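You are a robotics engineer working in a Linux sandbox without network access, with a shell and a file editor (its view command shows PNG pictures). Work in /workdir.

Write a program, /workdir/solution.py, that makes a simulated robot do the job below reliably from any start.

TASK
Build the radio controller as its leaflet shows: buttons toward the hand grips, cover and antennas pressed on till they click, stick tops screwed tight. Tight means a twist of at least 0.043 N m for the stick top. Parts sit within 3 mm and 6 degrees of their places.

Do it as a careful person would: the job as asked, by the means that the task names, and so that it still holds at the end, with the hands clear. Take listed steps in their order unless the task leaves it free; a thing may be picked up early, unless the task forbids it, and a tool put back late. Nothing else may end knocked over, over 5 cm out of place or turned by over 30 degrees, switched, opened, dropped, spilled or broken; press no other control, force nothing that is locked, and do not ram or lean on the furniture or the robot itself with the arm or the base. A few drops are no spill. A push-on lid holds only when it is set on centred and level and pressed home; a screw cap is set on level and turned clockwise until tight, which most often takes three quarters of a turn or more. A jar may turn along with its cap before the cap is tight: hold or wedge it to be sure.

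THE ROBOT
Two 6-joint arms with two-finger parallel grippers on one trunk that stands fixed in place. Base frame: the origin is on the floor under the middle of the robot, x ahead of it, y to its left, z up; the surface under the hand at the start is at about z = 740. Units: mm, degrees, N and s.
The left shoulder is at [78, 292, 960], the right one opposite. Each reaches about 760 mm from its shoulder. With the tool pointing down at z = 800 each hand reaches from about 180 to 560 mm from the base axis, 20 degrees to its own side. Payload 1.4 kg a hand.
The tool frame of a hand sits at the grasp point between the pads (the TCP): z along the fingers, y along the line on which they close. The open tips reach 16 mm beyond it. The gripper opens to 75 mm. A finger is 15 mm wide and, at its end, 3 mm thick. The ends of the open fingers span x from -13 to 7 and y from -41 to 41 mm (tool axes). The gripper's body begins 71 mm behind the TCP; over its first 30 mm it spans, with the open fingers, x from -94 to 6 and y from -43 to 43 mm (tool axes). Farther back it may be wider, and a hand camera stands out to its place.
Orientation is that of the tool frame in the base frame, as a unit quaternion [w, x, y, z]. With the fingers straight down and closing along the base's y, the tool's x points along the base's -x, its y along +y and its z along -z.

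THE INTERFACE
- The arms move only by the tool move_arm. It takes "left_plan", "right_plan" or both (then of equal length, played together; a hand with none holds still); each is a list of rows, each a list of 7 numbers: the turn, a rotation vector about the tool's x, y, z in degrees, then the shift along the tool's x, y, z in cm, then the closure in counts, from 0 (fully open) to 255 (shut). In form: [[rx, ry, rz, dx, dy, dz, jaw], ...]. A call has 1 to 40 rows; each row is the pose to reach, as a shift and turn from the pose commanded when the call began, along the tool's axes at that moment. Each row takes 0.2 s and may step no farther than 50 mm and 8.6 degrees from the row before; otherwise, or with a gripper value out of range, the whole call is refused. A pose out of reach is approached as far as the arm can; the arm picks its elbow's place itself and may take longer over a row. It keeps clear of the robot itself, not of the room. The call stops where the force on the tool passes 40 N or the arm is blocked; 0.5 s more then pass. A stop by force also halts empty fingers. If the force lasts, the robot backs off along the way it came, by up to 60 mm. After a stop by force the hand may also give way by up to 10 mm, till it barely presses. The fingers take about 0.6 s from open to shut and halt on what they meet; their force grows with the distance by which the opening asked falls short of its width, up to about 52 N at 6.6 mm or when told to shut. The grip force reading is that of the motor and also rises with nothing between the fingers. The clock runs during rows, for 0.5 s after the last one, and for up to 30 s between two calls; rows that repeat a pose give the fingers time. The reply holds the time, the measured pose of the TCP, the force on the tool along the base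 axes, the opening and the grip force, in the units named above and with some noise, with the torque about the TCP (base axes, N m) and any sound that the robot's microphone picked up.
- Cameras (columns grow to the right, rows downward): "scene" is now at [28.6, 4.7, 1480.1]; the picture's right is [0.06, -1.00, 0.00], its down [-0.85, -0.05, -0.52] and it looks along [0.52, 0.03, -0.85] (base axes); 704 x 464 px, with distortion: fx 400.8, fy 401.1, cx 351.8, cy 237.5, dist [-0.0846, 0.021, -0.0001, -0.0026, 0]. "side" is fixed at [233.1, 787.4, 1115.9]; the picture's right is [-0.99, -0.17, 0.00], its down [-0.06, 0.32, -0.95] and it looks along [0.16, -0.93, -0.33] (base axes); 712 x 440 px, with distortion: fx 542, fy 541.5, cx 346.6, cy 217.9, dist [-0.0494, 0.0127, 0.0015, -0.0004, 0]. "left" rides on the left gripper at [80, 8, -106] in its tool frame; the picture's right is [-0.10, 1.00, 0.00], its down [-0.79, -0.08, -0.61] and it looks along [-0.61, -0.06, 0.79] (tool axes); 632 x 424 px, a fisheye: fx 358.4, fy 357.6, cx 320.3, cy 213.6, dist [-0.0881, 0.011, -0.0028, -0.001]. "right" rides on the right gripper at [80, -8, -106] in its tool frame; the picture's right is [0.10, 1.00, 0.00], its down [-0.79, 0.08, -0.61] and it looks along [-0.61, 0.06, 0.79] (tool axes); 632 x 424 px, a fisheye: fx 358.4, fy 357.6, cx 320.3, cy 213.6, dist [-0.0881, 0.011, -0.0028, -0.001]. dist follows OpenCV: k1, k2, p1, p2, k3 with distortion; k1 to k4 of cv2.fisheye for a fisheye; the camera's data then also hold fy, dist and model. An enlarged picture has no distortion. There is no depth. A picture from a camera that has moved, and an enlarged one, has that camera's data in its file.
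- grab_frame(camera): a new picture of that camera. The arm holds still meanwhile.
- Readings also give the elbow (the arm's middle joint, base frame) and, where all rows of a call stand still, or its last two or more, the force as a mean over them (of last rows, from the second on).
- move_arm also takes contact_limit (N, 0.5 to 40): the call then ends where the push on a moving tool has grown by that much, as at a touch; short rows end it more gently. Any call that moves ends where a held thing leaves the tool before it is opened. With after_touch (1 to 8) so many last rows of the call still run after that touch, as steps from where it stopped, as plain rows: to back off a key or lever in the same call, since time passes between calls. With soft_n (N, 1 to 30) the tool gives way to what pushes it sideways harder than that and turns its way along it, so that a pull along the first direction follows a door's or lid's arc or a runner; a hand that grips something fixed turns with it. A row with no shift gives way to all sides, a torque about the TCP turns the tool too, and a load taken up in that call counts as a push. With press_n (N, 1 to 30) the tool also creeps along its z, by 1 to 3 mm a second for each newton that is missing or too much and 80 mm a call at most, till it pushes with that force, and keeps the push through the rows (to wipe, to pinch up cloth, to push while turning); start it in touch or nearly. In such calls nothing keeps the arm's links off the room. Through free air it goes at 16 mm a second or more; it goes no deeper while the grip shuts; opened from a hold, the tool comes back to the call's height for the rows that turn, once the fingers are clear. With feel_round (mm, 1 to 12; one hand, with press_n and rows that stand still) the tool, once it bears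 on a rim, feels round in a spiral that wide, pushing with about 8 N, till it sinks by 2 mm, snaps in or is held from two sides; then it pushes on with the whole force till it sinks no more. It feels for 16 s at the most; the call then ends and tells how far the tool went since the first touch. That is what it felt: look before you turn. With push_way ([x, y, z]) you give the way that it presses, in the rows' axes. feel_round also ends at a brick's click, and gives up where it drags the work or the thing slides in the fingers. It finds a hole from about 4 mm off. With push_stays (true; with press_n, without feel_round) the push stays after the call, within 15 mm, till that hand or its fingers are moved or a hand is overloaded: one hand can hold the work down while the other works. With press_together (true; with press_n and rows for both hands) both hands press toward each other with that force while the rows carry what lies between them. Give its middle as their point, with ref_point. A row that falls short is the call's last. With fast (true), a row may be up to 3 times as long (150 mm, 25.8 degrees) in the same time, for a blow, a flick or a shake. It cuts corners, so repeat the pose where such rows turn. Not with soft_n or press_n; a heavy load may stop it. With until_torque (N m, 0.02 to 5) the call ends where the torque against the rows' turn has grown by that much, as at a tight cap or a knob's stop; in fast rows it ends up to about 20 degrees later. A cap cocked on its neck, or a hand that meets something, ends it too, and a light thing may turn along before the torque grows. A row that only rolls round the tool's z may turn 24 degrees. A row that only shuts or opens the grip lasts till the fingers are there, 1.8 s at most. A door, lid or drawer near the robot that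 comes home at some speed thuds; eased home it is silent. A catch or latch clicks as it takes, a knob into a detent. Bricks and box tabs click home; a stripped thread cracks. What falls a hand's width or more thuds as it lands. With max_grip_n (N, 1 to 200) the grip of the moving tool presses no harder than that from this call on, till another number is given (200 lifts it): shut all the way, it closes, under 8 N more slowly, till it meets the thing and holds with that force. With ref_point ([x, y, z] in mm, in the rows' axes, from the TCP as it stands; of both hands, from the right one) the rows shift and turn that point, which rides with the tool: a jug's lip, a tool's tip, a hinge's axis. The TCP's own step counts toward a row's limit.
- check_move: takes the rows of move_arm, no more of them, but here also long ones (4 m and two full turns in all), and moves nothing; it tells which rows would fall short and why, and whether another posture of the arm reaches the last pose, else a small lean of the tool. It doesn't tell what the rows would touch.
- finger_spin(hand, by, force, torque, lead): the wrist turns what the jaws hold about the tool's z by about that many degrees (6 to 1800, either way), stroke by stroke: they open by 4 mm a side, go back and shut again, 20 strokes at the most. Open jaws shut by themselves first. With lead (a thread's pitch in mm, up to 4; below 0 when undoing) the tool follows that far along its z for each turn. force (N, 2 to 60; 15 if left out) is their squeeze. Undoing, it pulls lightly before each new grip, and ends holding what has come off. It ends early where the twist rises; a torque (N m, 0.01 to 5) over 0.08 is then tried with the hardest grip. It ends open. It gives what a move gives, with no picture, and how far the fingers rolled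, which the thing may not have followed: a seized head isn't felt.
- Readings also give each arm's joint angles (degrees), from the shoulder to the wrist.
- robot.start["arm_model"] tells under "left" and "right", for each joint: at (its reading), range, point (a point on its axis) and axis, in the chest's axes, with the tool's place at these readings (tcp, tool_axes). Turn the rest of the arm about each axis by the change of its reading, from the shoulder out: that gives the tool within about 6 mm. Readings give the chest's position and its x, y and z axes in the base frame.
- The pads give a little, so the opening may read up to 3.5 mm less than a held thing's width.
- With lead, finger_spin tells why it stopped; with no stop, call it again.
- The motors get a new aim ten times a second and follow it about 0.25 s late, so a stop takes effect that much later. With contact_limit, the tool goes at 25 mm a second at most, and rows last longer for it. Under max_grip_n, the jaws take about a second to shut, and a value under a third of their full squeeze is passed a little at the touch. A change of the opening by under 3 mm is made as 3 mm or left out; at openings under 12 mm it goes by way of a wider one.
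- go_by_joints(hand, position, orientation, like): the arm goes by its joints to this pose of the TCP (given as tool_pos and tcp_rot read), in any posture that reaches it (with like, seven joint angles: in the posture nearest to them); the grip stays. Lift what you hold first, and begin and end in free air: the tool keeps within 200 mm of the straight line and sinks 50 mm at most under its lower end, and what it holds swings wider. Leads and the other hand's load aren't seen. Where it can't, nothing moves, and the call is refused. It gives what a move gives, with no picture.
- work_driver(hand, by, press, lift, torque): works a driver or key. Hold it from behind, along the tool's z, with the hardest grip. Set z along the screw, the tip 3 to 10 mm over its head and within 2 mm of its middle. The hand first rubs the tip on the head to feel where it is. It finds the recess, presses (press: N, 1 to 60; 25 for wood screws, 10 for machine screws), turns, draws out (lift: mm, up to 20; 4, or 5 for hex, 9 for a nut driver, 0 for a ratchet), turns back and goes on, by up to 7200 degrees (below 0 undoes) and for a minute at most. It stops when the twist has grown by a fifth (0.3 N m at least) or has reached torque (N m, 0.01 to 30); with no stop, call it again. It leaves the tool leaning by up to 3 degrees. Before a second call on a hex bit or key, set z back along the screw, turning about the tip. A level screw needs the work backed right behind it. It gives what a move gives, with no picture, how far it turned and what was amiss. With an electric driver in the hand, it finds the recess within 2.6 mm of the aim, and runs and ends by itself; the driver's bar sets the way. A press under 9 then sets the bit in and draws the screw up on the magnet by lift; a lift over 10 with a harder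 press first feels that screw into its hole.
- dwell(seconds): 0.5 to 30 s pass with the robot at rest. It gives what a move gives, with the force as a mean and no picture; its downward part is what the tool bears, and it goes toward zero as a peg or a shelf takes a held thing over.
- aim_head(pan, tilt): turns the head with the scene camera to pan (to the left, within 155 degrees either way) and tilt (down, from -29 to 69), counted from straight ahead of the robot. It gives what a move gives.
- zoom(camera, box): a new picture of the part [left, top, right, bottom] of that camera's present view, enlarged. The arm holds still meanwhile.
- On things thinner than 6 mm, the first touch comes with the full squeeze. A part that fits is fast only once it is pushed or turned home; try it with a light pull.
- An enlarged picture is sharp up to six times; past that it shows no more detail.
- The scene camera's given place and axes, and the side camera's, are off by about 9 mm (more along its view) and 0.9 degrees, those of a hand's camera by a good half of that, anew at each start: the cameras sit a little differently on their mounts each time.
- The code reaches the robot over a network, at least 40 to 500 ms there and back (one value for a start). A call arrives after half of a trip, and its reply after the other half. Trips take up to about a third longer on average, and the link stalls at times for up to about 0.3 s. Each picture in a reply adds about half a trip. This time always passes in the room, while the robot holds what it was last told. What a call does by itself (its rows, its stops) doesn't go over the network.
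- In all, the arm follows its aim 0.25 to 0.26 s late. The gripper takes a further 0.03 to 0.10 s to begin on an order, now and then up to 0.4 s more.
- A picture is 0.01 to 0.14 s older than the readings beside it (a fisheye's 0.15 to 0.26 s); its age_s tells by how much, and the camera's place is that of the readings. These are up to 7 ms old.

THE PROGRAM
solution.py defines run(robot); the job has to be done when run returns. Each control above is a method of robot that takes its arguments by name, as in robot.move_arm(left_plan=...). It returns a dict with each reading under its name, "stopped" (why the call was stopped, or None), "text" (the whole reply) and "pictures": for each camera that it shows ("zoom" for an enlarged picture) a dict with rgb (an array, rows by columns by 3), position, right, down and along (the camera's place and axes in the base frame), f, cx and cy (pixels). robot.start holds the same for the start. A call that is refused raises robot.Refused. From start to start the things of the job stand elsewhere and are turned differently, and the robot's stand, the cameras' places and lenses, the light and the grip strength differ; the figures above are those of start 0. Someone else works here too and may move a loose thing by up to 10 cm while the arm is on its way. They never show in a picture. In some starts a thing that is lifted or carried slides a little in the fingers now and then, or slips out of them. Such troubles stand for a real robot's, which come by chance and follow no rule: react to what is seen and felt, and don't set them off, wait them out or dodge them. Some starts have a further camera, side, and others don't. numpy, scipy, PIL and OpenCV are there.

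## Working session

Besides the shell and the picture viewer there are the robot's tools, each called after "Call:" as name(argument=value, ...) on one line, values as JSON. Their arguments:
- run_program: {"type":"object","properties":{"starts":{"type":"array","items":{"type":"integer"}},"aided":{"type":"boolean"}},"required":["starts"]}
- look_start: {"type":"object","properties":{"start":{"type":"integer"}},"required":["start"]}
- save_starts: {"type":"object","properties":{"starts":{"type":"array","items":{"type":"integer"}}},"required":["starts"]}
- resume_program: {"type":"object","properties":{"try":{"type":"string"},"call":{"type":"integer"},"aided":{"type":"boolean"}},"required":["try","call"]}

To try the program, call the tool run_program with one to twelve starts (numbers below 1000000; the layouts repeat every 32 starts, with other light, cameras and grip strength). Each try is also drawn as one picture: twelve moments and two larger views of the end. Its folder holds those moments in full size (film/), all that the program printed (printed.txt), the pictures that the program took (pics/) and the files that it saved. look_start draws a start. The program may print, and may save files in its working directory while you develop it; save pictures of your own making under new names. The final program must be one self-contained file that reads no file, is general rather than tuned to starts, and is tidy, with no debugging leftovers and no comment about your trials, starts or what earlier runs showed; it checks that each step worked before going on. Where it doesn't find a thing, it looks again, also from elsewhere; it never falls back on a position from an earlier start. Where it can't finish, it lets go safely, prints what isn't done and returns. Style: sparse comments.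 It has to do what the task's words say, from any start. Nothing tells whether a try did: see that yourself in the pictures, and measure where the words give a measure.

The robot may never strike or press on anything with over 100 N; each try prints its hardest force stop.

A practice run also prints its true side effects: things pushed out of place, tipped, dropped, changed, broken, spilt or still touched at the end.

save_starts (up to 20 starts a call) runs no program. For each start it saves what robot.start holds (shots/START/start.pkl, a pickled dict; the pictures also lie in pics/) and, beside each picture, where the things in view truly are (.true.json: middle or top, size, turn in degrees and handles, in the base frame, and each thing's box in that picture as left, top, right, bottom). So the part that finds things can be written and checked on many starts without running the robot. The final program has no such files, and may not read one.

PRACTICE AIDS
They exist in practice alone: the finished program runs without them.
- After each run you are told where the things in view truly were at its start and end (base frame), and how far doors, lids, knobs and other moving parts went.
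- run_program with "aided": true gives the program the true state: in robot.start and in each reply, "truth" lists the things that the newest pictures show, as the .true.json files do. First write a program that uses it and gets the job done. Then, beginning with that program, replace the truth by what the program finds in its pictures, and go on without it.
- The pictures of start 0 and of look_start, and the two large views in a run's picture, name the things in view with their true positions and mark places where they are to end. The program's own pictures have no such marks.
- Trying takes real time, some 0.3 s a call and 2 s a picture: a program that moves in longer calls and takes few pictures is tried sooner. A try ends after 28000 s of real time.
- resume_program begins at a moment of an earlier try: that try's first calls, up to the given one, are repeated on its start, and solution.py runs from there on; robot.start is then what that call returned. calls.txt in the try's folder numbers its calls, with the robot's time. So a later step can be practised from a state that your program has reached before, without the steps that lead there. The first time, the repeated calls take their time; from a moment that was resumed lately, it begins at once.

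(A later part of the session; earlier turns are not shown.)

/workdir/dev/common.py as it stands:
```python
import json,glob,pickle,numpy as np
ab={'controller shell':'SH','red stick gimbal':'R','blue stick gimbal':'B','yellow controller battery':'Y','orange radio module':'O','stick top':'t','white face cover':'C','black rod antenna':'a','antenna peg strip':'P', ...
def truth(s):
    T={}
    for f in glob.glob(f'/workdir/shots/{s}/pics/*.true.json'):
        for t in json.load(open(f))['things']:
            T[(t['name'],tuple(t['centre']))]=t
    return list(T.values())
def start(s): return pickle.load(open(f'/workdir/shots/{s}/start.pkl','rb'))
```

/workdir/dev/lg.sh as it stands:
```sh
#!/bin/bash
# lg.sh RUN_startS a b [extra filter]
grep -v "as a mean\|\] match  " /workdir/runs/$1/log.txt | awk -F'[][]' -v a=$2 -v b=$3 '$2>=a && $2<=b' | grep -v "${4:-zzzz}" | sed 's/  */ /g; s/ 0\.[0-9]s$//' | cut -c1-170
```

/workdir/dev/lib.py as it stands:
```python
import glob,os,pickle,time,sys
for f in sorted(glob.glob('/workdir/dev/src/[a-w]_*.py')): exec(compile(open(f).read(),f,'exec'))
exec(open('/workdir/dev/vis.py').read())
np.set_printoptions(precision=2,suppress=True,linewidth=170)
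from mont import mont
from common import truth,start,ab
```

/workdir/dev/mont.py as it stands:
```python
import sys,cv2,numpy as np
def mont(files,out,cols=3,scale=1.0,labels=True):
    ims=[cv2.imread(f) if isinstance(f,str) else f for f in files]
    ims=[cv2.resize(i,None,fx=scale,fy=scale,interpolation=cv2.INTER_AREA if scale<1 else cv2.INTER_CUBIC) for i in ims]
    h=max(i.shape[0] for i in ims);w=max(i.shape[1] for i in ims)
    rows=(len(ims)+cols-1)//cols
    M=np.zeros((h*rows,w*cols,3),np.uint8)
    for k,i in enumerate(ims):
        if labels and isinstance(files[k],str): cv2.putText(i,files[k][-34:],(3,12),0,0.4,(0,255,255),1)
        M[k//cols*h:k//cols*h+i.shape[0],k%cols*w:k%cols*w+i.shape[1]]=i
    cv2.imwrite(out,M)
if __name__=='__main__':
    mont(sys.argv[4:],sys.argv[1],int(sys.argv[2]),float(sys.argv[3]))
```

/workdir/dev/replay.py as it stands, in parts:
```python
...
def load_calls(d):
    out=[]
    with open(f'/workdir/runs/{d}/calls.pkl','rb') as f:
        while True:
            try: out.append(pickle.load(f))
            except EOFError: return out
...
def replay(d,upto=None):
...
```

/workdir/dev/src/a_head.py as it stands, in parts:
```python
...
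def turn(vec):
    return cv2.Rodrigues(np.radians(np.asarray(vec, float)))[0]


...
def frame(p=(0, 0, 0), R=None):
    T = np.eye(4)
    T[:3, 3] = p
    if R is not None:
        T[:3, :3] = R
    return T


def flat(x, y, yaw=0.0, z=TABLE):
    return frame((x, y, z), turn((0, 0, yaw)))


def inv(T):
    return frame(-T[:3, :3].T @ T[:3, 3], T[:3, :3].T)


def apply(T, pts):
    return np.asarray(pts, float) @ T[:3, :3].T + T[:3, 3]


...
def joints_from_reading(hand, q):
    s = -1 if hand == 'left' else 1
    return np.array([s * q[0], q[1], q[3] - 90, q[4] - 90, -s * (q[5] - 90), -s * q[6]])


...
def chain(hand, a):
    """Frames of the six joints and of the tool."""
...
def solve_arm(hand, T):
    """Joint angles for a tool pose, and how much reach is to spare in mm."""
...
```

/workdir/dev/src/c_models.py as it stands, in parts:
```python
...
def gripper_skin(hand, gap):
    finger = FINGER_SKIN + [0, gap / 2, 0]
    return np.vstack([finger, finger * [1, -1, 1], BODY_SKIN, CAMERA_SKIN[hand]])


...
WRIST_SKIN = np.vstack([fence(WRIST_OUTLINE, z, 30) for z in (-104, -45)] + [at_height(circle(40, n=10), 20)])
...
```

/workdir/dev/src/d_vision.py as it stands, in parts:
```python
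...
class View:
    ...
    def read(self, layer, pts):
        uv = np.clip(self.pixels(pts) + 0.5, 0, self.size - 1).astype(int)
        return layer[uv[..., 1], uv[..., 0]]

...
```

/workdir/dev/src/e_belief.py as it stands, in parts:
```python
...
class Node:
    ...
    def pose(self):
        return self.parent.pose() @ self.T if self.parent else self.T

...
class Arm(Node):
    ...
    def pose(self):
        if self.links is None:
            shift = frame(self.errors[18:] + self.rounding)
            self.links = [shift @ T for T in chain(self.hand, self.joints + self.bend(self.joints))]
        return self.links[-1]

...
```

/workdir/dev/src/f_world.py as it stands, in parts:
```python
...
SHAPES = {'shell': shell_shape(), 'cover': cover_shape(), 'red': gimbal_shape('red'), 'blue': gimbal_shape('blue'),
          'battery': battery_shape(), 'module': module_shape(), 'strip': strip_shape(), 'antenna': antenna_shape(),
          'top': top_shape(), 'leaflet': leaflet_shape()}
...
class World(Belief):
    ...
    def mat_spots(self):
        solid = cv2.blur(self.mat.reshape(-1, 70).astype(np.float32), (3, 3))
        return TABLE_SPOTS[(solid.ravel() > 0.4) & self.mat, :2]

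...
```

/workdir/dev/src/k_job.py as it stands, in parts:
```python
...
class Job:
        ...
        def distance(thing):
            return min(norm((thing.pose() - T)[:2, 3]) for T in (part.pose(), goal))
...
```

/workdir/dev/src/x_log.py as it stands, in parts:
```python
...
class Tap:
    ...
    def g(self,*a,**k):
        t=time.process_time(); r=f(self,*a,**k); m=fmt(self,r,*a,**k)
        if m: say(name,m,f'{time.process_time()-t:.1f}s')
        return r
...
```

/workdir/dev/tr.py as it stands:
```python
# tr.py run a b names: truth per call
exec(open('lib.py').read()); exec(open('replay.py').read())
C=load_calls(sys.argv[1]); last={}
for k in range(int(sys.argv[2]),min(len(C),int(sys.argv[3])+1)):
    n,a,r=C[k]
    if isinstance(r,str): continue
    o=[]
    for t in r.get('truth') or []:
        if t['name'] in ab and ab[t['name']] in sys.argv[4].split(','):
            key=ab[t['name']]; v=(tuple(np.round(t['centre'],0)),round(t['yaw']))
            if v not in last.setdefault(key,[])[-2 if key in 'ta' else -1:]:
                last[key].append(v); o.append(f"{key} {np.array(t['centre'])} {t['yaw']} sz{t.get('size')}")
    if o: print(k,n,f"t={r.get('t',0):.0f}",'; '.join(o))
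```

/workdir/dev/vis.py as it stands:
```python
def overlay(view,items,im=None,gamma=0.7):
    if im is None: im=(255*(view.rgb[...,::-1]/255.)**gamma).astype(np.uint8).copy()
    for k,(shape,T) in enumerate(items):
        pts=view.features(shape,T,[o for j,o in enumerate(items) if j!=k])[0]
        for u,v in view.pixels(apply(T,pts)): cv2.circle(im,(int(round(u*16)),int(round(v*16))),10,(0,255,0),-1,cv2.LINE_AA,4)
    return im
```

```bash
cd /workdir; dev/lg.sh 019_start26 618 680 "track \(shell\|top\|antenna\)\|NOTE move_arm \['stops so far: [0-9]'\]\|hover\|before grip"; cd dev; python3 tr.py 019_start26 615 660 SH,a
```

```text
[620] scan scene missing [] leaflet 1.35
[620] plan False 2.5s
[620] plan True
[620] plan False
[620] plan True
[620] plan True 2.4s
[620] PLAN take antenna left 0 13.5 0 False 0.28635556871150775 0.2851851851851852
[620] route right to [ 276.66 -261.8 970. ] n20 top 970
[622] route left to [504.68 164.82 878.29] n16 top 970
[625] scan left missing [] leaflet 1.35
[626] track cover e0.91 c0.99 seen1.11 [434.64 173.43 756.05] yaw -43.6 lean 0.3
[626] track blue none [467.93 141.32 745.09] yaw -43.6 lean 0.1
[626] track module e0.67 c0.56 seen0.72 [468.9 200.55 744.5 ] yaw -43.8 lean 0.8
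[628] track cover e0.92 c1.00 seen1.12 [434.93 171.75 755.89] yaw -43.3 lean 0.4
[628] track blue none [468.5 139.71 745.08] yaw -43.3 lean 0.1
[628] track module e0.66 c0.65 seen0.73 [468.46 199.49 744.56] yaw -43.5 lean 0.7
[630] track cover e0.96 c1.00 seen0.84 [434.78 172.14 755.97] yaw -43.3 lean 0.4
[630] track blue none [468.31 140.1 745.08] yaw -43.3 lean 0.1
[630] track module e0.64 c0.72 seen0.72 [468.2 199.98 744.47] yaw -43.5 lean 0.7
[635] press 8 [-1.3 1.3 9.9] [ 0.28 0.99 -3.2 0.06 -0.08 0. ]
[636] press 16 [ 2.7 0.9 19.3] [ 0.75 1.77 -4.42 0.1 -0.31 0. ]
[637] press 22 [-0.4 1.4 23.4] [ 0.13 2.7 -6.12 0.37 -0.15 -0. ]
[638] press 28 [-1.4 1.2 29.5] [ -2.88 5.75 -12.13 0.99 0.35 0. ]
[639] NOTE move_arm ['stops so far: 2', 'stopped in row 4 (left hand): the arm was blocked; the commanded pose is now the measured one']
[639] press 33 [ 2.7 -1.1 1.7] [-1.08 0.69 -2.47 -0.31 0.37 -0. ]
[641] track cover e0.96 c1.00 seen0.49 [434.92 172.55 755.97] yaw -43.5 lean 0.3
[641] track blue e0.73 c1.00 seen0.18 [468. 141.01 745.09] yaw -43.6 lean 0.1
[641] track module e0.75 c0.45 seen0.52 [468.16 200.71 744.5 ] yaw -43.8 lean 0.7
[641] depth [-0.14 0.12 0.57 0.06 0.03 0. ]
[646] track cover e0.94 c1.00 seen1.13 [434.94 173.46 755.78] yaw -43.6 lean 0.3
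[646] track blue none [468.15 141.37 745.1 ] yaw -43.6 lean 0.1
[646] track module e0.67 c0.65 seen0.72 [468.58 200.89 744.51] yaw -43.9 lean 0.7
[646] RESULT red [ 0.12 0.13 0.29 0.14 -0.26 4.93] True False False
[646] RESULT antenna [ 0.4 0.05 -0.05 0.04 -0.08 -0. ] True True True
[647] scan scene missing [] leaflet 1.35
[647] plan False 4.2s
[647] plan True
[647] plan False
[647] plan False 3.9s
[647] plan False 4.0s
[647] plan True
[647] plan False
[647] plan False 2.5s
[647] plan True 1.7s
[647] PLAN take top left 0 15 0 False 0.07190546195295826 0.07185185185185186
[647] route left to [469.98 143.63 836.49] n27 top 881
[650] scan left missing [] leaflet 1.35
[651] track cover e0.93 c1.00 seen0.82 [436.27 173.05 755.93] yaw -43.6 lean 0.1
[651] track blue none [469.61 141.27 744.81] yaw -43.6 lean 0.0
[651] track module e0.75 c0.30 seen0.51 [470.2 200.31 744.78] yaw -43.8 lean 0.6
[653] track cover e0.96 c1.00 seen0.73 [436.78 174.31 755.99] yaw -43.3 lean 0.1
[653] track blue e0.75 c1.00 seen0.13 [470.3 142.8 744.82] yaw -43.3 lean 0.0
[653] track module e0.72 c0.38 seen0.47 [470.56 201.75 744.84] yaw -43.5 lean 0.5
[655] track cover e0.92 c1.00 seen0.69 [436.82 174.4 756.05] yaw -43.4 lean 0.1
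[655] track module e0.74 c0.61 seen0.48 [470.21 201.77 744.88] yaw -43.6 lean 0.4
[660] press 4 [ 0.2 -0.5 6.1] [-0.28 1.15 -5.34 0.21 0.26 -0. ]
[662] track cover e0.93 c1.00 seen0.86 [436.77 174.6 756.05] yaw -43.4 lean 0.1
[662] track module e0.77 c0.66 seen0.59 [470.11 202.01 744.87] yaw -43.5 lean 0.3
[662] depth [ 0.27 0.7 -4.19 -0.14 0.37 0. ]
[667] track cover e0.92 c1.00 seen1.19 [436.93 173.98 756.04] yaw -43.5 lean 0.1
[667] track red e0.67 c1.00 seen0.13 [404. 204.84 745.23] yaw -38.4 lean 0.3
[667] track blue e0.52 c1.00 seen0.14 [469.41 143.04 744.9 ] yaw -43.4 lean 0.0
[667] track module e0.85 c0.27 seen0.72 [466.24 205.08 744.79] yaw -43.6 lean 0.3
[667] RESULT top [-0.18 0.06 -3.62 0.14 -0.58 0. ] True True True
[668] scan scene missing [] leaflet 1.35
[668] plan False 3.6s
[668] plan True
[668] plan False
[668] plan False 3.5s
[668] plan True
[668] plan False
[668] plan True 1.6s
[668] PLAN take module left 45 44 0 False 3.3453145992509463 1.1508361818762642
[668] route left to [462.39 199.73 809.8 ] n28 top 855
[671] scan left missing [] leaflet 1.35
[672] track cover e0.88 c0.51 seen0.86 [435.75 173.87 755.98] yaw -43.3 lean 0.1
[672] track blue none [469.27 142.34 744.82] yaw -43.2 lean 0.0
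[672] track module e0.80 c1.00 seen0.67 [465.72 204.62 744.77] yaw -43.0 lean 0.7
[674] track cover e0.84 c0.61 seen0.90 [435.8 173.13 755.93] yaw -43.2 lean 0.1
[674] track blue none [469.38 141.66 744.82] yaw -43.1 lean 0.0
[674] track module e0.78 c0.62 seen0.66 [465.34 203.89 744.83] yaw -43.1 lean 0.1
[676] track cover e0.79 c0.44 seen0.85 [436.16 173.69 755.97] yaw -43.0 lean 0.2
[676] track red none [402.63 205. 745.26] yaw -38.0 lean 0.3
[676] track blue e0.66 c1.00 seen0.13 [469.78 142.4 744.78] yaw -43.0 lean 0.0
[676] track module e0.77 c1.00 seen0.65 [465.67 204.59 744.96] yaw -43.0 lean 0.1
[679] press 4 [-0.9 0.3 5.4] [-0.86 -0.37 -0.92 -0.03 0.24 -0.21]
615 move_arm t=974 SH [434. 168. 752.] -44.0 sz[160.0, 118.0, 25.0]; a [427. 239. 798.] -99.0 sz[14.0, 14.0, 84.0]; a [505. 164. 798.] -25.0 sz[14.0, 14.0, 84.0]
633 move_arm t=1004 SH [435. 168. 752.] -44.0 sz[160.0, 118.0, 25.0]; a [428. 238. 798.] -99.0 sz[14.0, 14.0, 84.0]; a [505. 164. 798.] -26.0 sz[14.0, 14.0, 84.0]
636 move_arm t=1008 a [505. 164. 798.] -25.0 sz[14.0, 14.0, 84.0]
637 move_arm t=1009 a [428. 238. 798.] -99.0 sz[14.0, 14.0, 84.0]
645 move_arm t=1021 a [427. 239. 798.] -99.0 sz[14.0, 14.0, 84.0]; a [505. 164. 798.] -25.0 sz[14.0, 14.0, 84.0]
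```

```bash
cd /workdir; dev/lg.sh 019_start26 590 620 "track \(top\|red\|blue\)\|NOTE move_arm \['stops so far: [0-9]'\]\|hover\|before grip" | tail -58; cd dev; python3 tr.py 019_start26 596 620 SH,a
```

```text
[590] track cover e0.95 c1.00 seen0.52 [436.83 171.77 756.3 ] yaw -43.8 lean 0.0
[590] track module e0.90 c1.00 seen0.59 [466.76 202.57 744.81] yaw -43.9 lean 0.7
[590] track antenna e0.81 c0.92 seen0.39 [503.59 169.15 772.31] yaw 45.1 lean 0.5
[591] in [ 4.46 0.55 9.23 0.07 -1.3 -0. ] [-2.8 -2.6 0.9]
[592] in [ 4.62 0.64 9.48 0.09 -1.15 -0. ] [-2.2 -2. 1.8]
[594] track cover e0.94 c1.00 seen0.53 [437.26 171.41 756.33] yaw -43.8 lean 0.1
[594] track module e0.90 c0.83 seen0.60 [467.25 202.21 744.8 ] yaw -44.0 lean 0.8
[594] track antenna e0.74 c0.93 seen0.24 [505.61 170.91 764.6 ] yaw 45.4 lean 1.2
[594] seen [ 4.18 2.09 8.75 0.1 -1.13 0. ]
[596] track cover e0.95 c1.00 seen0.54 [437.26 171.22 756.33] yaw -43.8 lean 0.1
[596] track module e0.90 c1.00 seen0.60 [467.33 202.2 744.77] yaw -43.9 lean 0.8
[596] track antenna e0.82 c0.88 seen0.39 [502.73 166.5 771.14] yaw 45.4 lean 0.1
[598] track cover e0.94 c1.00 seen0.53 [437.31 171.15 756.32] yaw -43.8 lean 0.1
[598] track module e0.90 c0.85 seen0.60 [467.41 202.22 744.75] yaw -43.9 lean 0.9
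[598] track antenna e0.83 c0.92 seen0.38 [504.47 166.69 769.41] yaw 45.2 lean 0.4
[599] in [ 1.65 -1.09 7.03 -0.03 -0.73 -0. ] [0.6 1. 0.4]
[600] in [ 1.73 0.18 4.58 -0.17 -0.69 -0. ] [ 0.4 -0.3 -0.6]
[601] track cover e0.92 c0.99 seen0.56 [436.95 171.65 756.34] yaw -43.7 lean 0.1
[601] track module e0.88 c0.67 seen0.56 [467.05 202.86 744.73] yaw -43.9 lean 1.0
[601] track antenna e0.79 c0.95 seen0.22 [506.25 166.39 759.3 ] yaw 45.1 lean 0.5
[601] seen [ 1.28 -2.11 3.45 -0.15 -0.49 -0. ]
[603] track cover e0.94 c1.00 seen0.57 [436.86 171.64 756.38] yaw -43.7 lean 0.1
[603] track module e0.90 c1.00 seen0.60 [467.04 202.84 744.73] yaw -43.8 lean 1.0
[603] track antenna e0.82 c0.92 seen0.37 [502.27 165.18 769.29] yaw 45.2 lean 0.4
[605] track cover e0.95 c1.00 seen0.53 [436.81 171.22 755.61] yaw -43.7 lean 0.3
[605] track module e0.90 c0.85 seen0.60 [465.79 202.99 744.39] yaw -44.3 lean 1.0
[605] track antenna e0.82 c0.92 seen0.40 [502.44 167.46 771.38] yaw 45.2 lean 0.2
[606] in [ 0.85 -0.87 8.56 -0.01 -0.4 0. ] [-1.8 -1.9 0.3]
[607] in [ 1.74 1. 7.8 -0.19 -0.74 -0. ] [2.2 1.7 0. ]
[609] track shell none [435.38 172.96 739.93] yaw -43.9 lean 0.0
[609] track cover e0.91 c0.99 seen0.55 [436.09 171.98 755.86] yaw -43.8 lean 0.3
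[609] track module e0.88 c0.67 seen0.58 [466.28 202.21 744.52] yaw -44.1 lean 1.0
[609] track antenna e0.78 c0.95 seen0.21 [505.66 166.48 758.51] yaw 44.9 lean 0.8
[609] seen [ 1.32 0.02 2.66 -0.27 -0.74 -0. ]
[611] press 8 [-0.2 1.2 9.6] [ 1.18 0.03 -1.75 -0.04 -0.18 0. ]
[612] NOTE move_arm ['heard: snap', 'stops so far: 1', 'stopped in row 4 (right hand): the arm was blocked; the commanded pose is now the measured one']
[612] press 16 [-0.4 -0.3 1.2] [ 2.59 0.61 0.31 0.04 -0.7 0. ]
[617] track shell e0.71 c1.00 seen0.17 [434.6 174.87 739.93] yaw -43.6 lean 0.0
[617] track cover e0.95 c1.00 seen0.63 [436.46 171.65 756.1 ] yaw -43.7 lean 0.3
[617] track module e0.89 c0.80 seen0.69 [466.65 202.83 744.5 ] yaw -43.9 lean 0.9
[617] track antenna e0.85 c0.85 seen0.90 [505.73 166.07 755.16] yaw 45.1 lean 1.1
[617] RESULT module [ 3.94 0.37 -0.31 0.88 -0.06 -0.17] True False False
[617] RESULT cover [ 3.64 0.18 0.43 -0.24 0.07 -0.03] True False True
[617] RESULT top [-1.16 -3.46 -4.06 0.16 0.16 0. ] True False True
[617] RESULT antenna [ 0.64 -3.61 -0.69 0.07 1.16 -0. ] True False True
[617] TROUBLE the antenna by the blue stick is not home yet
[620] scan scene missing [] leaflet 1.35
[620] plan False 2.5s
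[620] plan True
[620] plan False
[620] plan True
[620] plan True 2.4s
[620] PLAN take antenna left 0 13.5 0 False 0.28635556871150775 0.2851851851851852
[620] route right to [ 276.66 -261.8 970. ] n20 top 970
596 zoom t=0 SH [434. 168. 752.] -44.0 sz[160.0, 118.0, 25.0]; a [427. 239. 798.] -99.0 sz[14.0, 14.0, 84.0]; a [502. 166. 813.] -25.0 sz[14.0, 14.0, 84.0]
597 move_arm t=953 a [503. 166. 812.] -25.0 sz[14.0, 14.0, 84.0]
598 zoom t=0 a [427. 239. 798.] -99.0 sz[14.0, 14.0, 84.0]
599 move_arm t=955 a [505. 165. 805.] -25.0 sz[14.0, 14.0, 84.0]
600 move_arm t=956 a [505. 165. 802.] -25.0 sz[14.0, 14.0, 84.0]
601 zoom t=0 a [427. 239. 798.] -99.0 sz[14.0, 14.0, 84.0]
602 move_arm t=958 a [502. 165. 814.] -25.0 sz[14.0, 14.0, 84.0]
604 move_arm t=960 a [503. 165. 815.] -25.0 sz[14.0, 14.0, 84.0]
605 zoom t=0 a [427. 239. 798.] -99.0 sz[14.0, 14.0, 84.0]
606 move_arm t=962 a [503. 166. 807.] -25.0 sz[14.0, 14.0, 84.0]
607 move_arm t=963 a [504. 165. 805.] -25.0 sz[14.0, 14.0, 84.0]
608 move_arm t=965 a [427. 239. 798.] -99.0 sz[14.0, 14.0, 84.0]; a [505. 165. 801.] -25.0 sz[14.0, 14.0, 84.0]
610 move_arm t=966 a [505. 165. 800.] -25.0 sz[14.0, 14.0, 84.0]
611 move_arm t=968 a [427. 239. 798.] -99.0 sz[14.0, 14.0, 84.0]; a [506. 165. 799.] -25.0 sz[14.0, 14.0, 84.0]
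612 move_arm t=970 SH [434. 168. 753.] -44.0 sz[160.0, 118.0, 25.0]; a [506. 165. 798.] -25.0 sz[14.0, 14.0, 84.0]
613 move_arm t=971 a [427. 239. 798.] -99.0 sz[14.0, 14.0, 84.0]
615 move_arm t=974 SH [434. 168. 752.] -44.0 sz[160.0, 118.0, 25.0]; a [505. 164. 798.] -25.0 sz[14.0, 14.0, 84.0]
```

```bash
cd /workdir; grep "PLAN\|TROUBLE\|RESULT\|STROKES\|find_fallen" runs/019_start13/log.txt | tail -32 | cut -c1-170; cd dev; python3 tr.py 019_start13 230 420 t,a | head -40
```

```text
[189] PLAN leave module True True 0.20997679410693076 [ 410.8  -299.38  744.87]
[207] RESULT module [-0.11  0.52 -0.22  0.1  -0.19 -0.  ] True True False
[208] PLAN take cover right -20 14 2 False 2.1250742910084157 1.7737402481095677
[219] PLAN leave cover False True 1.7737402481095677 [ 300. -100.  740.]
[229] PLAN take cover right 0 58 0 True 0.06333334187040567 1.994639968060015
[240] PLAN leave cover True True 1.9946416717002835 [ 366.93 -300.51  755.89]
[258] RESULT cover [ 0.12  0.25  0.25  0.3  -0.11  0.15] True True True
[259] PLAN take top right 54 15 6.0 False 10.97103524427041 10.376849905163771
[269] TROUBLE the fingers missed the top
[272] PLAN take top right 54 15 6.0 False 11.735662368913228 10.376849905163771
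[276] TROUBLE the top is not seen where it was
[305] find_fallen right top True [ 189.75 -569.39  747.9 ] yaw -89.0 lean 88.1 1.0s
[305] PLAN take top right -30 15 0 True 1.3421576384903309 1.1264218790408416
[306] TROUBLE right arm: stopped in row 3 (right hand): the arm was blocked
[321] PLAN take top right -30 15 0 True 2.042157638490331 1.1264219359590855
[322] TROUBLE right arm: stopped in row 2 (right hand): the arm was blocked
[336] PLAN take top right -30 15 0 True 2.7421576384903306 1.1264219359590855
[337] TROUBLE right arm: stopped in row 4 (right hand): the arm was blocked
[354] PLAN take top right -30 15 0 True 3.4421576384903307 1.1264219359590855
[355] TROUBLE right arm: stopped in row 4 (right hand): the arm was blocked
[372] PLAN take top right 45 15 0 False 1.8805612056080097 1.0787287005351605
[384] PLAN leave top False True 1.0787287005351605 [300. -40. 740.]
[400] PLAN take top right 0 15 0 True 0.07185185975964054 0.07185608003351089
[411] PLAN leave top True True 0.07185685267797308 [ 368.27 -253.84  785.28]
[437] RESULT top [ 0.13 -0.28 -0.75  0.23 -0.33 -0.  ] True True False
[449] STROKES right 0 210 1.0003373478601982
[533] RESULT top [-0.54  0.21 -4.15  0.12  0.12 -0.  ] True True True
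[566] find_fallen right antenna False [ 289.27 -545.55  748.  ] yaw -0.1 lean 0.0 3.5s
[575] find_fallen scene antenna True [ 287.67 -495.34  740.01] yaw -0.0 lean 0.0 2.4s
[575] TROUBLE there is no way to get hold of the top
[577] TROUBLE there is no way to get hold of the top
[579] TROUBLE there is no way to get hold of the top
230 move_arm t=210 t [ 208. -540.  749.] -110.0 sz[15.0, 15.0, 17.0]; t [ 303. -612.  749.] -132.0 sz[15.0, 15.0, 17.0]; a [ 286. -490.  790.] -87.0 sz[14.0, 14.0, 84.0]; a [ 289. -544.  790.] -87.0 sz[14.0, 14.0, 84.0]
260 move_arm t=245 a [ 345. -578.  747.] -173.0 sz[14.0, 14.0, 84.0]
261 move_arm t=246 a [ 286. -490.  790.] -87.0 sz[14.0, 14.0, 84.0]; a [ 382. -575.  747.] -180.0 sz[14.0, 14.0, 84.0]
266 move_arm t=249 t [ 207. -540.  749.] -110.0 sz[15.0, 15.0, 17.0]
269 move_arm t=251 t [ 181. -567.  747.] 88.0 sz[15.0, 15.0, 17.0]; t [ 303. -612.  749.] -132.0 sz[15.0, 15.0, 17.0]
382 move_arm t=311 t [ 304. -612.  749.] -131.0 sz[15.0, 15.0, 17.0]
383 move_arm t=312 t [ 181. -567.  747.] 88.0 sz[15.0, 15.0, 17.0]; t [ 306. -613.  770.] -131.0 sz[15.0, 15.0, 17.0]
385 move_arm t=320 t [303. -41. 768.] 19.0 sz[15.0, 15.0, 17.0]
386 move_arm t=321 t [ 181. -567.  747.] 88.0 sz[15.0, 15.0, 17.0]
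388 move_arm t=323 t [303. -41. 749.] 19.0 sz[15.0, 15.0, 17.0]
390 move_arm t=326 t [304. -40. 749.] 19.0 sz[15.0, 15.0, 17.0]
391 move_arm t=327 t [ 181. -567.  747.] 88.0 sz[15.0, 15.0, 17.0]
409 move_arm t=338 t [304. -41. 749.] 19.0 sz[15.0, 15.0, 17.0]
410 move_arm t=340 t [305. -40. 769.] 20.0 sz[15.0, 15.0, 17.0]
411 zoom t=0 t [ 181. -567.  747.] 88.0 sz[15.0, 15.0, 17.0]
412 move_arm t=344 t [ 369. -252.  822.] -25.0 sz[15.0, 15.0, 17.0]
413 move_arm t=345 t [ 369. -252.  821.] -25.0 sz[15.0, 15.0, 17.0]
414 zoom t=0 t [ 181. -567.  747.] 88.0 sz[15.0, 15.0, 17.0]
415 move_arm t=346 t [ 367. -255.  810.] -25.0 sz[15.0, 15.0, 17.0]
417 move_arm t=347 t [ 366. -255.  802.] -25.0 sz[15.0, 15.0, 17.0]
418 zoom t=0 t [ 181. -567.  747.] 88.0 sz[15.0, 15.0, 17.0]
419 move_arm t=349 t [ 365. -255.  798.] -25.0 sz[15.0, 15.0, 17.0]
```

```bash
cd /workdir; dev/lg.sh 019_start13 259 276 "track \(shell\|red\|blue\)"; dev/lg.sh 019_start13 305 307; cd dev; cat replay.py snap.py show.py; python3 - <<'E'
exec(open('lib.py').read()); exec(open('replay.py').read())
C=load_calls('019_start13')
for k in list(range(256,262))+[264,266,267,268,269,302,303,304,305,306]:
    n,a,r=C[k]
    if n=='move_arm':
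        h='right' if 'right_plan' in a else 'left'
        print(k,h,len(a[h+'_plan']),r['t'],r[h+'_tool_pos'],joints_from_reading(h,r[h+'_joint angles']),r[h+'_finger_gap'])
E
```

```text
[259] scan scene missing [] leaflet 0.95
[259] plan True 1.5s
[259] PLAN take top right 54 15 6.0 False 10.97103524427041 10.376849905163771
[259] route right to [ 222.96 -538.53 791.48] n16 top 881
[262] scan right missing [] leaflet 0.95
[263] track top e0.78 c1.00 seen1.00 [ 208.43 -539.63 740.02] yaw -135.0 lean 0.0
[265] track top e0.79 c1.00 seen1.00 [ 209.06 -538.83 740.02] yaw -135.0 lean 0.0
[267] track top e0.86 c1.00 seen0.97 [ 208.82 -538.88 740.02] yaw -135.0 lean 0.0
[267] before grip [ 1.58 0.28 -1.24 0.03 0.32 -0.31]
[268] before grip [ 1.06 -0.29 -0.28 0.06 0.18 0.04]
[269] TROUBLE the fingers missed the top
[272] scan scene missing [] leaflet 0.95
[272] plan True 1.6s
[272] PLAN take top right 54 15 6.0 False 11.735662368913228 10.376849905163771
[272] route right to [ 223.71 -536.3 791.5 ] n4 top 867
[275] scan right missing [] leaflet 0.95
[276] track top none [ 208.82 -538.88 740.02] yaw -135.0 lean 0.0
[276] TROUBLE the top is not seen where it was
[305] any_pose top [ 119.88 -512.55 755. ] e0.25 c1.00 seen1.00
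[305] find_fallen right top True [ 189.75 -569.39 747.9 ] yaw -89.0 lean 88.1 1.0s
[305] scan right missing ['antenna'] leaflet 0.95 1.3s
[305] plan False
[305] plan True
[305] PLAN take top right -30 15 0 True 1.3421576384903309 1.1264218790408416
[305] route right to [ 297.69 -616.81 795.81] n13 top 898
[306] NOTE move_arm ['the right forearm leant on something, up to 17 N', 'stops so far: 1', 'stopped in row 3 (right hand): the arm was blocked; the commanded pose is now
[306] TROUBLE right arm: stopped in row 3 (right hand): the arm was blocked
[307] NOTE move_arm ['stops so far: 1']
# replay(run_dir, upto): re-run the current src against the recorded replies; returns the job at that call
class Done(BaseException): pass
class Refused(Exception): pass
def load_calls(d):
    out=[]
    with open(f'/workdir/runs/{d}/calls.pkl','rb') as f:
        while True:
            try: out.append(pickle.load(f))
            except EOFError: return out
def fat(r):
    r=dict(r); r['pictures']={k:dict(p,rgb=cv2.imdecode(p['rgb'],1)) for k,p in r['pictures'].items()}; return r
class Replay:
    Refused=Refused
    def __init__(s,d,upto=None):
        s.calls=load_calls(d); s.start=fat(s.calls[0][2]); s.k=0; s.upto=upto or len(s.calls)-1
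    def __getattr__(s,name):
        def call(**k):
            if s.k>=s.upto: raise Done()
            s.k+=1; n,a,r=s.calls[s.k]
            if n!=name: print('diverged at',s.k,n,name); raise Done()
            if isinstance(r,str): raise Refused(r)
            return fat(r)
        return call
def replay(d,upto=None):
    src=open(f'/workdir/runs/{d}/solution.py').read().replace("open('log.txt','w')","open('/tmp/log.txt','w')").replace("open('calls.pkl','wb')","open('/dev/null','wb')")
    g={}; exec(compile(src,d,'exec'),g); jobs=[]; init=g['Job'].__init__
    def i2(self,*a): init(self,*a); jobs.append(self)
    g['Job'].__init__=i2
    try: g['run'](Replay(d,upto))
    except Done: pass
    jobs[0].g=g; return jobs[0]
exec(open('lib.py').read()); exec(open('replay.py').read())
import base64,zlib
d,k=sys.argv[1],int(sys.argv[2]); j=replay(d,k); w=j.world
st=dict(j.eyes.robot.start); st.pop('truth',None); st['pictures']={n:dict(p,rgb=np.zeros_like(p['rgb'])) for n,p in st['pictures'].items()}
nodes=[w.room]+w.nodes
plain=lambda o:{a:v for a,v in vars(o).items() if isinstance(v,(int,float,bool,str,np.ndarray,np.generic,type(None),slice))}
data=dict(start=st,nodes=[(plain(n),nodes.index(n.parent) if n.parent else None) for n in nodes],world=plain(w),gains=j.eyes.gains,eyes=plain(j.eyes),aim=j.motion.aim,jaw=j.motion.jaw)
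open('/tmp/x_state.py','w').write(f'''

def restore(robot):
    import base64,zlib
    D=pickle.loads(zlib.decompress(base64.b64decode({base64.b64encode(zlib.compress(pickle.dumps(data)))!r})))
    robot.start=D['start']; j=Job(robot); w=j.world; nodes=[w.room]+w.nodes
    for n,(v,p) in zip(nodes,D['nodes']):
        vars(n).update(v); n.parent=None if p is None else nodes[p]; n.links=None
    vars(w).update(D['world']); vars(j.eyes).update(D['eyes']); j.eyes.gains=D['gains']; j.motion.aim=D['aim']; j.motion.jaw=D['jaw']
    return j
''')
# show.py out.png run:call ...  : pictures of those calls, side by side
exec(open('lib.py').read()); exec(open('replay.py').read())
ims=[]; C={}
for a in sys.argv[2:]:
    d,ks=a.split(':'); C.setdefault(d,load_calls(d))
    for k in ks.split(','):
        p=list(fat(C[d][int(k)][2])['pictures'].values())[0]; im=p['rgb'][...,::-1]; s=400/max(im.shape); im=cv2.resize(im,None,fx=s,fy=s,interpolation=cv2.INTER_AREA)
        o=np.zeros((400,400,3),np.uint8); o[:im.shape[0],:im.shape[1]]=im; cv2.putText(o,f'{d}:{k}',(3,14),0,0.45,(0,255,255)); ims.append(o)
n=min(4,len(ims)); ims+=[0*ims[0]]*(-len(ims)%n)
cv2.imwrite('/workdir/view/'+sys.argv[1],np.vstack([np.hstack(ims[i:i+n]) for i in range(0,len(ims),n)]))
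256 right 2 237.5 [367.5, -300.6, 777.7] [ -9.   23.4  37.7 -64.3   1.2 -83.3] 61.2
257 right 5 239.0 [368.5, -300.7, 805.5] [ -9.   19.   35.6 -57.8   1.2 -83.3] 61.2
260 right 17 245.2 [211.1, -547.0, 784.9] [-38.8  48.8   9.  -19.7 -49.4 -99.1] 24.2
261 right 1 246.0 [211.1, -547.0, 784.9] [-38.8  48.8   9.  -19.7 -49.4 -99. ] 24.2
264 right 2 247.3 [213.0, -544.5, 768.7] [-38.5  51.6   8.3 -21.2 -48.7 -99.5] 24.2
266 right 3 248.6 [208.4, -542.7, 754.6] [-38.7  53.    9.8 -24.4 -48.8 -99. ] 24.2
268 right 1 249.6 [207.2, -543.1, 754.8] [-38.8  53.    9.8 -24.4 -49.  -99.3] 24.2
269 right 2 250.7 [207.1, -543.2, 754.6] [-38.8  53.   10.  -24.5 -49.  -99.2] 0.0
306 right 17 274.1 [193.8, -534.0, 895.4] [-59.8   9.4  23.6 -35.9   0.2   3.7] 24.2
```

```bash
cd /workdir; sed -n '/^FINGER/,$p' dev/src/c_models.py | head -80; ls runs/019_start13 runs/019_start13/film
```

```text
FINGER = np.array([(16, -5, 2.84), (-1.1, -23, 5.8), (-20, -52, 15.0), (-42, -100, 29.0)])
FINGER_EDGE, TIP = 6.3, 16.0


def span(x0, x1, y0, y1):
    return oblong(abs(x1 - x0), abs(y1 - y0), 0, (x0 + x1) / 2, (y0 + y1) / 2)


def fingertips_shape(gap):
    s = Shape((20, gap + 12, 0), 360, 1.0)
    for side in (-1, 1):
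        def trace(points, weight=1.0):
            points = (np.array(points) + [0, gap / 2, 0]) * [1, side, 1]
                s.edge(a, b, (1, 0, 0), (1, 0, 0), weight)
        trace([(FINGER_EDGE, thick, z) for z, _, thick in FINGER[:2]])
        trace([(FINGER_EDGE, 0, TIP), (FINGER_EDGE, FINGER[0, 2], TIP)], 3.0)
        trace([(FINGER_EDGE, 0, TIP), (-5, 0, TIP), (-22, 0.78, 0), (-50, 4.4, -19)])
    return s


@functools.cache
def gripper_shape(gap, spare):
    s = Shape((400, 400, 0), 360, 1.0)
    for side in (-1, 1):
        cuts = [span(x - spare, FINGER_EDGE + spare, side * (gap / 2 - spare), side * (gap / 2 + thick + spare))
                for _, x, thick in FINGER]
        for k in range(3):
            s.solid(cuts[k + 1], FINGER[k + 1, 0], FINGER[k, 0] + spare, cuts[k])
    s.solid(span(-96 - spare, 8 + spare, -46 - spare, 46 + spare), -72, -41 + spare)
    s.solid(circle(38 + spare, -44, 0, 8), -260, -71)
    return s


def fence(outline, z, pitch):
    ring = at_height(outline, z)
    return np.vstack([ring] + [along(a, b, pitch) for a, b in zip(ring, np.roll(ring, -1, 0)) if norm(b - a) > pitch])


FINGER_SKIN = np.vstack([fence(span(np.interp(-z, -FINGER[:, 0], FINGER[:, 1]), FINGER_EDGE,
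                                    0, np.interp(-z, -FINGER[:, 0], FINGER[:, 2])), z, 6 if z > -12 else 10)
                         for z in (16, 12, 8, 3, -3, -10, -17, -25, -33, -41)])
BODY_SKIN = np.vstack([at_height(grid(np.linspace(-95, 6, 11), np.linspace(-45, 45, 11)), -42),
                       fence(span(-95, 6, -45, 45), -70, 14)]
                      + [at_height(circle(36, -44, 0, 12), z) for z in (-95, -130, -170, -200)]
                      + [along(np.array([0.0, 0, -120]), np.array([75.0, 0, -116]), 9)])
CAMERA_SKIN = {hand: apply(frame((90, 9 * side, -120), turn((0, 0, 5.7 * side)) @ turn((0, -37.5, 0))),
                           list(itertools.product((-12.5, 0, 12.5), repeat=3))) for hand, side in zip(HANDS, (1, -1))}


def gripper_skin(hand, gap):
    finger = FINGER_SKIN + [0, gap / 2, 0]
    return np.vstack([finger, finger * [1, -1, 1], BODY_SKIN, CAMERA_SKIN[hand]])


def link_shape(outline, z0, z1):
    s = Shape((500, 500, 0), 360, 1.0)
    s.solid(outline, z0, z1)
    return s


WRIST_OUTLINE = oblong(138, 72, 28, 31)[np.arange(28) % 7 % 3 == 0]
WRIST_SKIN = np.vstack([fence(WRIST_OUTLINE, z, 30) for z in (-104, -45)] + [at_height(circle(40, n=10), 20)])
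LINKS = [link_shape(circle(50, n=8), -110, 45), link_shape(oblong(90, 90), -45, 310),
         link_shape(span(-45, 285, -42, 42), -40, 100), link_shape(WRIST_OUTLINE, -108, 40)]
runs/019_start13:
calls.pkl
calls.txt
film
film.png
log.txt
pics
printed.txt
solution.py

runs/019_start13/film:
00_0s.png
01_28s.png
02_77s.png
03_115s.png
04_172s.png
05_252s.png
06_320s.png
07_386s.png
08_491s.png
09_577s.png
10_616s.png
11_622s.png
```

View /workdir/runs/019_start13/film.png

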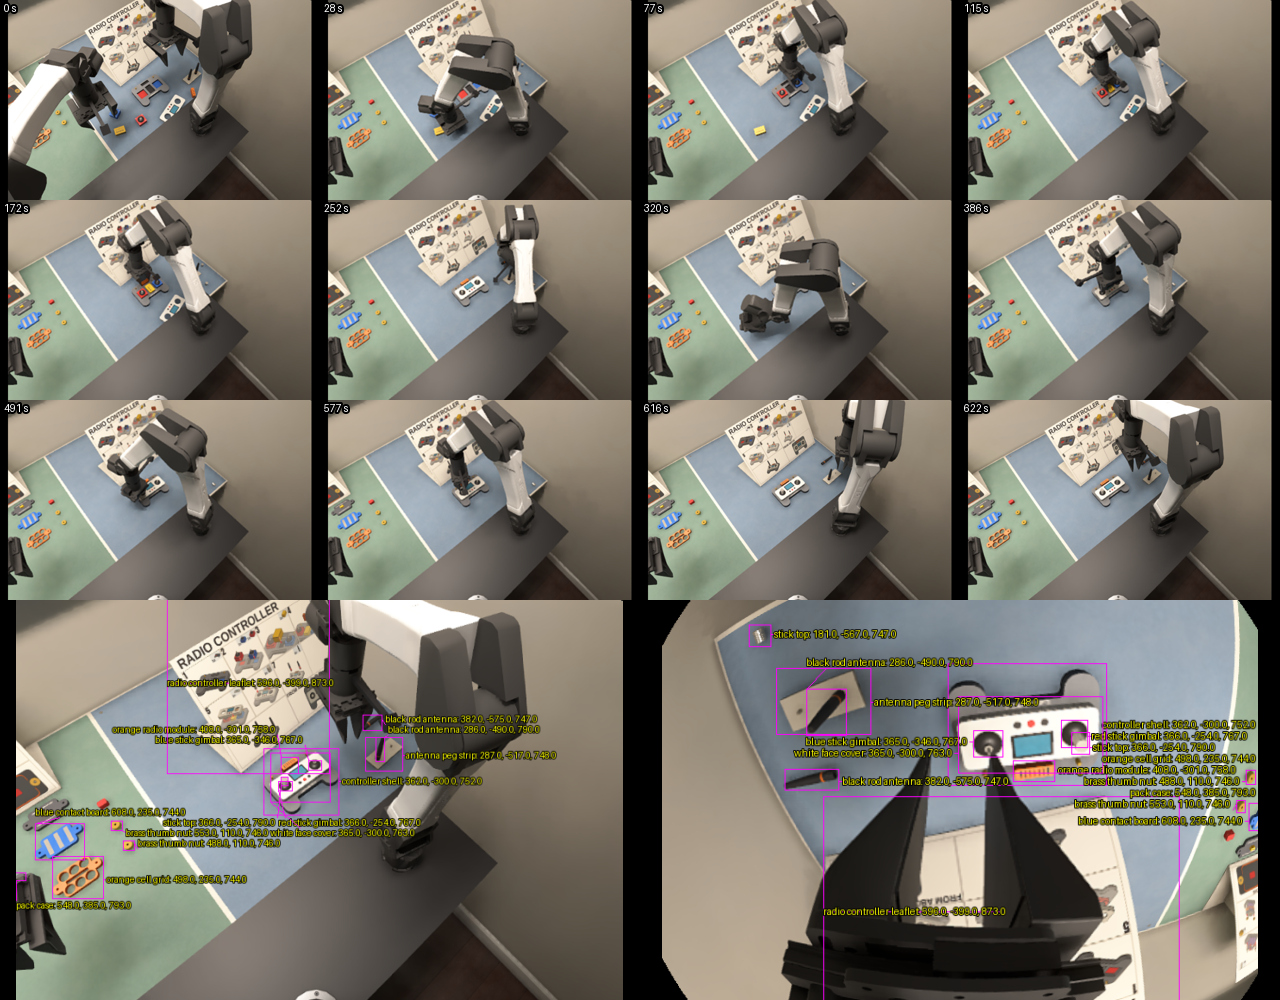

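```bash
cd /workdir/dev; cat > t33.py <<'E'
exec(open('lib.py').read()); exec(open('replay.py').read())
j=replay('019_start13',306); w=j.world; g=j.g
C=load_calls('019_start13')
arm=w.arms['right']
sp=g['Space'](w,'right')
print('walls',[(np.round(e[:2],2).tolist(),round(e[2])) for e in sp.walls if e[1]<-0.5])
ms=w.mat_spots(); print('mat y min',ms[:,1].min())
for k in (306,322,337,355,378,382):
    if C[k][0]!='move_arm': continue
    arm.read(C[k][2]); T=arm.pose(); L=arm.links
    print(k,T[:3,3],arm.joints,'wrist y',apply(L[3],WRIST_SKIN)[:,1].min(),'hand y',apply(T,gripper_skin('right',24))[:,1].min(), C[k][2]['right_force'],[x for x in C[k][2]['text'].split('\n') if 'leant' in x])
A=flat(289,-544,0,748)
for k in (261,264,266):
    arm.read(C[k][2]); T=arm.pose(); S=gripper_skin('right',24); d=SHAPES['antenna'].distance(apply(inv(A)@T,S))
    print(k,T[:3,3],d.min(),S[d.argmin()],'ant tip in tool',apply(inv(T)@A,(0,0,84)))
# commanded path in call 260
T0=chain('right',joints_from_reading('right',C[257][2]['right_joint angles']))[-1]
for row in C[260][1]['right_plan']:
    Tc=T0@frame(np.array(row[3:6])*10,turn(row[:3])); a=solve_arm('right',Tc)[0]; arm.joints=a; arm.links=None; T=arm.pose(); d=SHAPES['antenna'].distance(apply(inv(A)@T,S))
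    print(T[:3,3].round(),a.round(),d.min().round(1),S[d.argmin()],apply(inv(T)@A,(0,0,84)).round())
E
OMP_NUM_THREADS=2 python3 t33.py 2>&1 | tail -32
```

```text
cover: the right arm is held back by something
diverged at 222 zoom move_arm
Not done: cover, top of the red stick, top of the blue stick, antenna by the red stick, antenna by the blue stick.
walls [([0.65, -0.76], -796), ([0.18, -0.98], -702), ([0.2, -0.98], -706), ([-0.26, -0.97], -556), ([-0.29, -0.96], -540), ([-0.61, -0.79], -462), ([-0.52, -0.86], -438), ([-0.79, -0.61], -499)]
mat y min -640.0
306 [ 202.71 -517.21  896.41] [-59.8   9.4  23.6 -35.9   0.2   3.7] wrist y -647.6436480612771 hand y -621.1807858223688 [0.9, -0.9, 0.6] ['the right forearm leant on something, up to 17 N']
322 [ 202.85 -518.21  907.67] [-59.4   8.8  21.6 -33.2  -0.3   4.5] wrist y -647.4549259001192 hand y -621.5623181497667 [1.6, 0.4, 0.3] ['the right forearm leant on something, up to 10 N']
337 [ 202.71 -523.97  908.71] [-57.1  11.4  18.8 -31.   -3.2  11.2] wrist y -648.3121856091956 hand y -622.8280079291967 [1.1, -2.2, 0.9] ['the right forearm leant on something, up to 27 N']
355 [ 203.71 -530.88  910.22] [-55.1  13.9  16.3 -29.1  -5.9  17. ] wrist y -649.5021378192744 hand y -623.5445774414922 [1.0, -1.8, 0.0] ['the right forearm leant on something, up to 29 N']
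378 [ 306.29 -604.85  781.89] [ -44.6   24.8   44.6 -109.4  -29.9  -36.8] wrist y -601.0726558220545 hand y -644.1781269967476 [-0.4, -0.4, 1.1] []
382 [ 304.63 -605.67  761.44] [ -44.9   29.2   45.1 -114.3  -29.8  -36.4] wrist y -602.314951383514 hand y -645.082843786802 [0.3, 0.6, 0.6] []
261 [ 223.26 -537.57  792.18] -1.0018960479224184 [  6.  45. -42.] ant tip in tool [-25.64  19.03 -70.21]
264 [ 225.09 -535.13  776.11] -2.698384556793859 [  6.  45. -42.] ant tip in tool [-37.67   9.69 -75.99]
266 [ 220.43 -533.29  762.02] 1.7922867368805884 [  6.  45. -42.] ant tip in tool [-47.83   5.25 -86.01]
[ 370. -298.  820.] [ -9.  17.  34. -54.   1. -83.] 144.4 [-97.82 -40.36 -41.  ] [-247.  -76.  -11.]
[ 370. -298.  849.] [ -9.  13.  31. -47.   1. -83.] 146.8 [-97.82 -40.36 -41.  ] [-247.  -75.   19.]
[ 369. -299.  882.] [ -9.  10.  27. -39.   1. -83.] 146.9 [-97.82 -40.36 -41.  ] [-247.  -74.   52.]
[ 334. -310.  880.] [-11.   5.  32. -37.  -2. -84.] 138.4 [-97.82 -40.36 -41.  ] [-234.  -25.   61.]
[ 306. -328.  880.] [-14.   3.  35. -34.  -6. -85.] 123.2 [-97.82 -12.   -41.  ] [-210.   18.   70.]
[ 284. -349.  880.] [-17.   2.  35. -30. -11. -87.] 102.0 [-97.82  40.36 -41.  ] [-179.   55.   74.]
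[ 267. -371.  880.] [-20.   4.  34. -27. -16. -88.] 93.2 [-80.36  35.27 -33.  ] [-145.   82.   71.]
[ 249. -393.  880.] [-23.   7.  33. -24. -21. -90.] 90.5 [-62.91  30.18 -25.  ] [-111.  104.   60.]
[ 233. -415.  881.] [-26.  10.  32. -21. -27. -92.] 84.0 [-57.97  30.18 -25.  ] [-78. 118.  44.]
[ 219. -440.  881.] [-30.  14.  29. -18. -33. -94.] 75.6 [-38.19  30.18 -25.  ] [-48. 124.  23.]
[ 208. -467.  881.] [-33.  20.  26. -15. -39. -96.] 63.1 [-14.2  45.  -42. ] [-19. 120.  -2.]
[ 209. -499.  881.] [-36.  28.  18. -10. -45. -98.] 45.0 [  6.  45. -42.] [  6. 101. -21.]
[ 219. -531.  880.] [-38.  36.   8.  -6. -49. -99.] 39.0 [  6.  45. -42.] [ 28.  76. -29.]
[ 223. -541.  856.] [-39.  41.   7.  -9. -50. -99.] 13.7 [  6.  45. -42.] [ 19.  53. -41.]
[ 220. -539.  822.] [-39.  45.   9. -14. -50. -99.] 3.4 [  6.  45. -42.] [ -6.  36. -59.]
[ 220. -538.  799.] [-39.  48.   9. -18. -50. -99.] 2.6 [  6.  45. -42.] [-21.  23. -70.]
[ 220. -538.  789.] [-39.  50.   9. -20. -50. -99.] 2.7 [  6.  45. -42.] [-28.  17. -75.]
```

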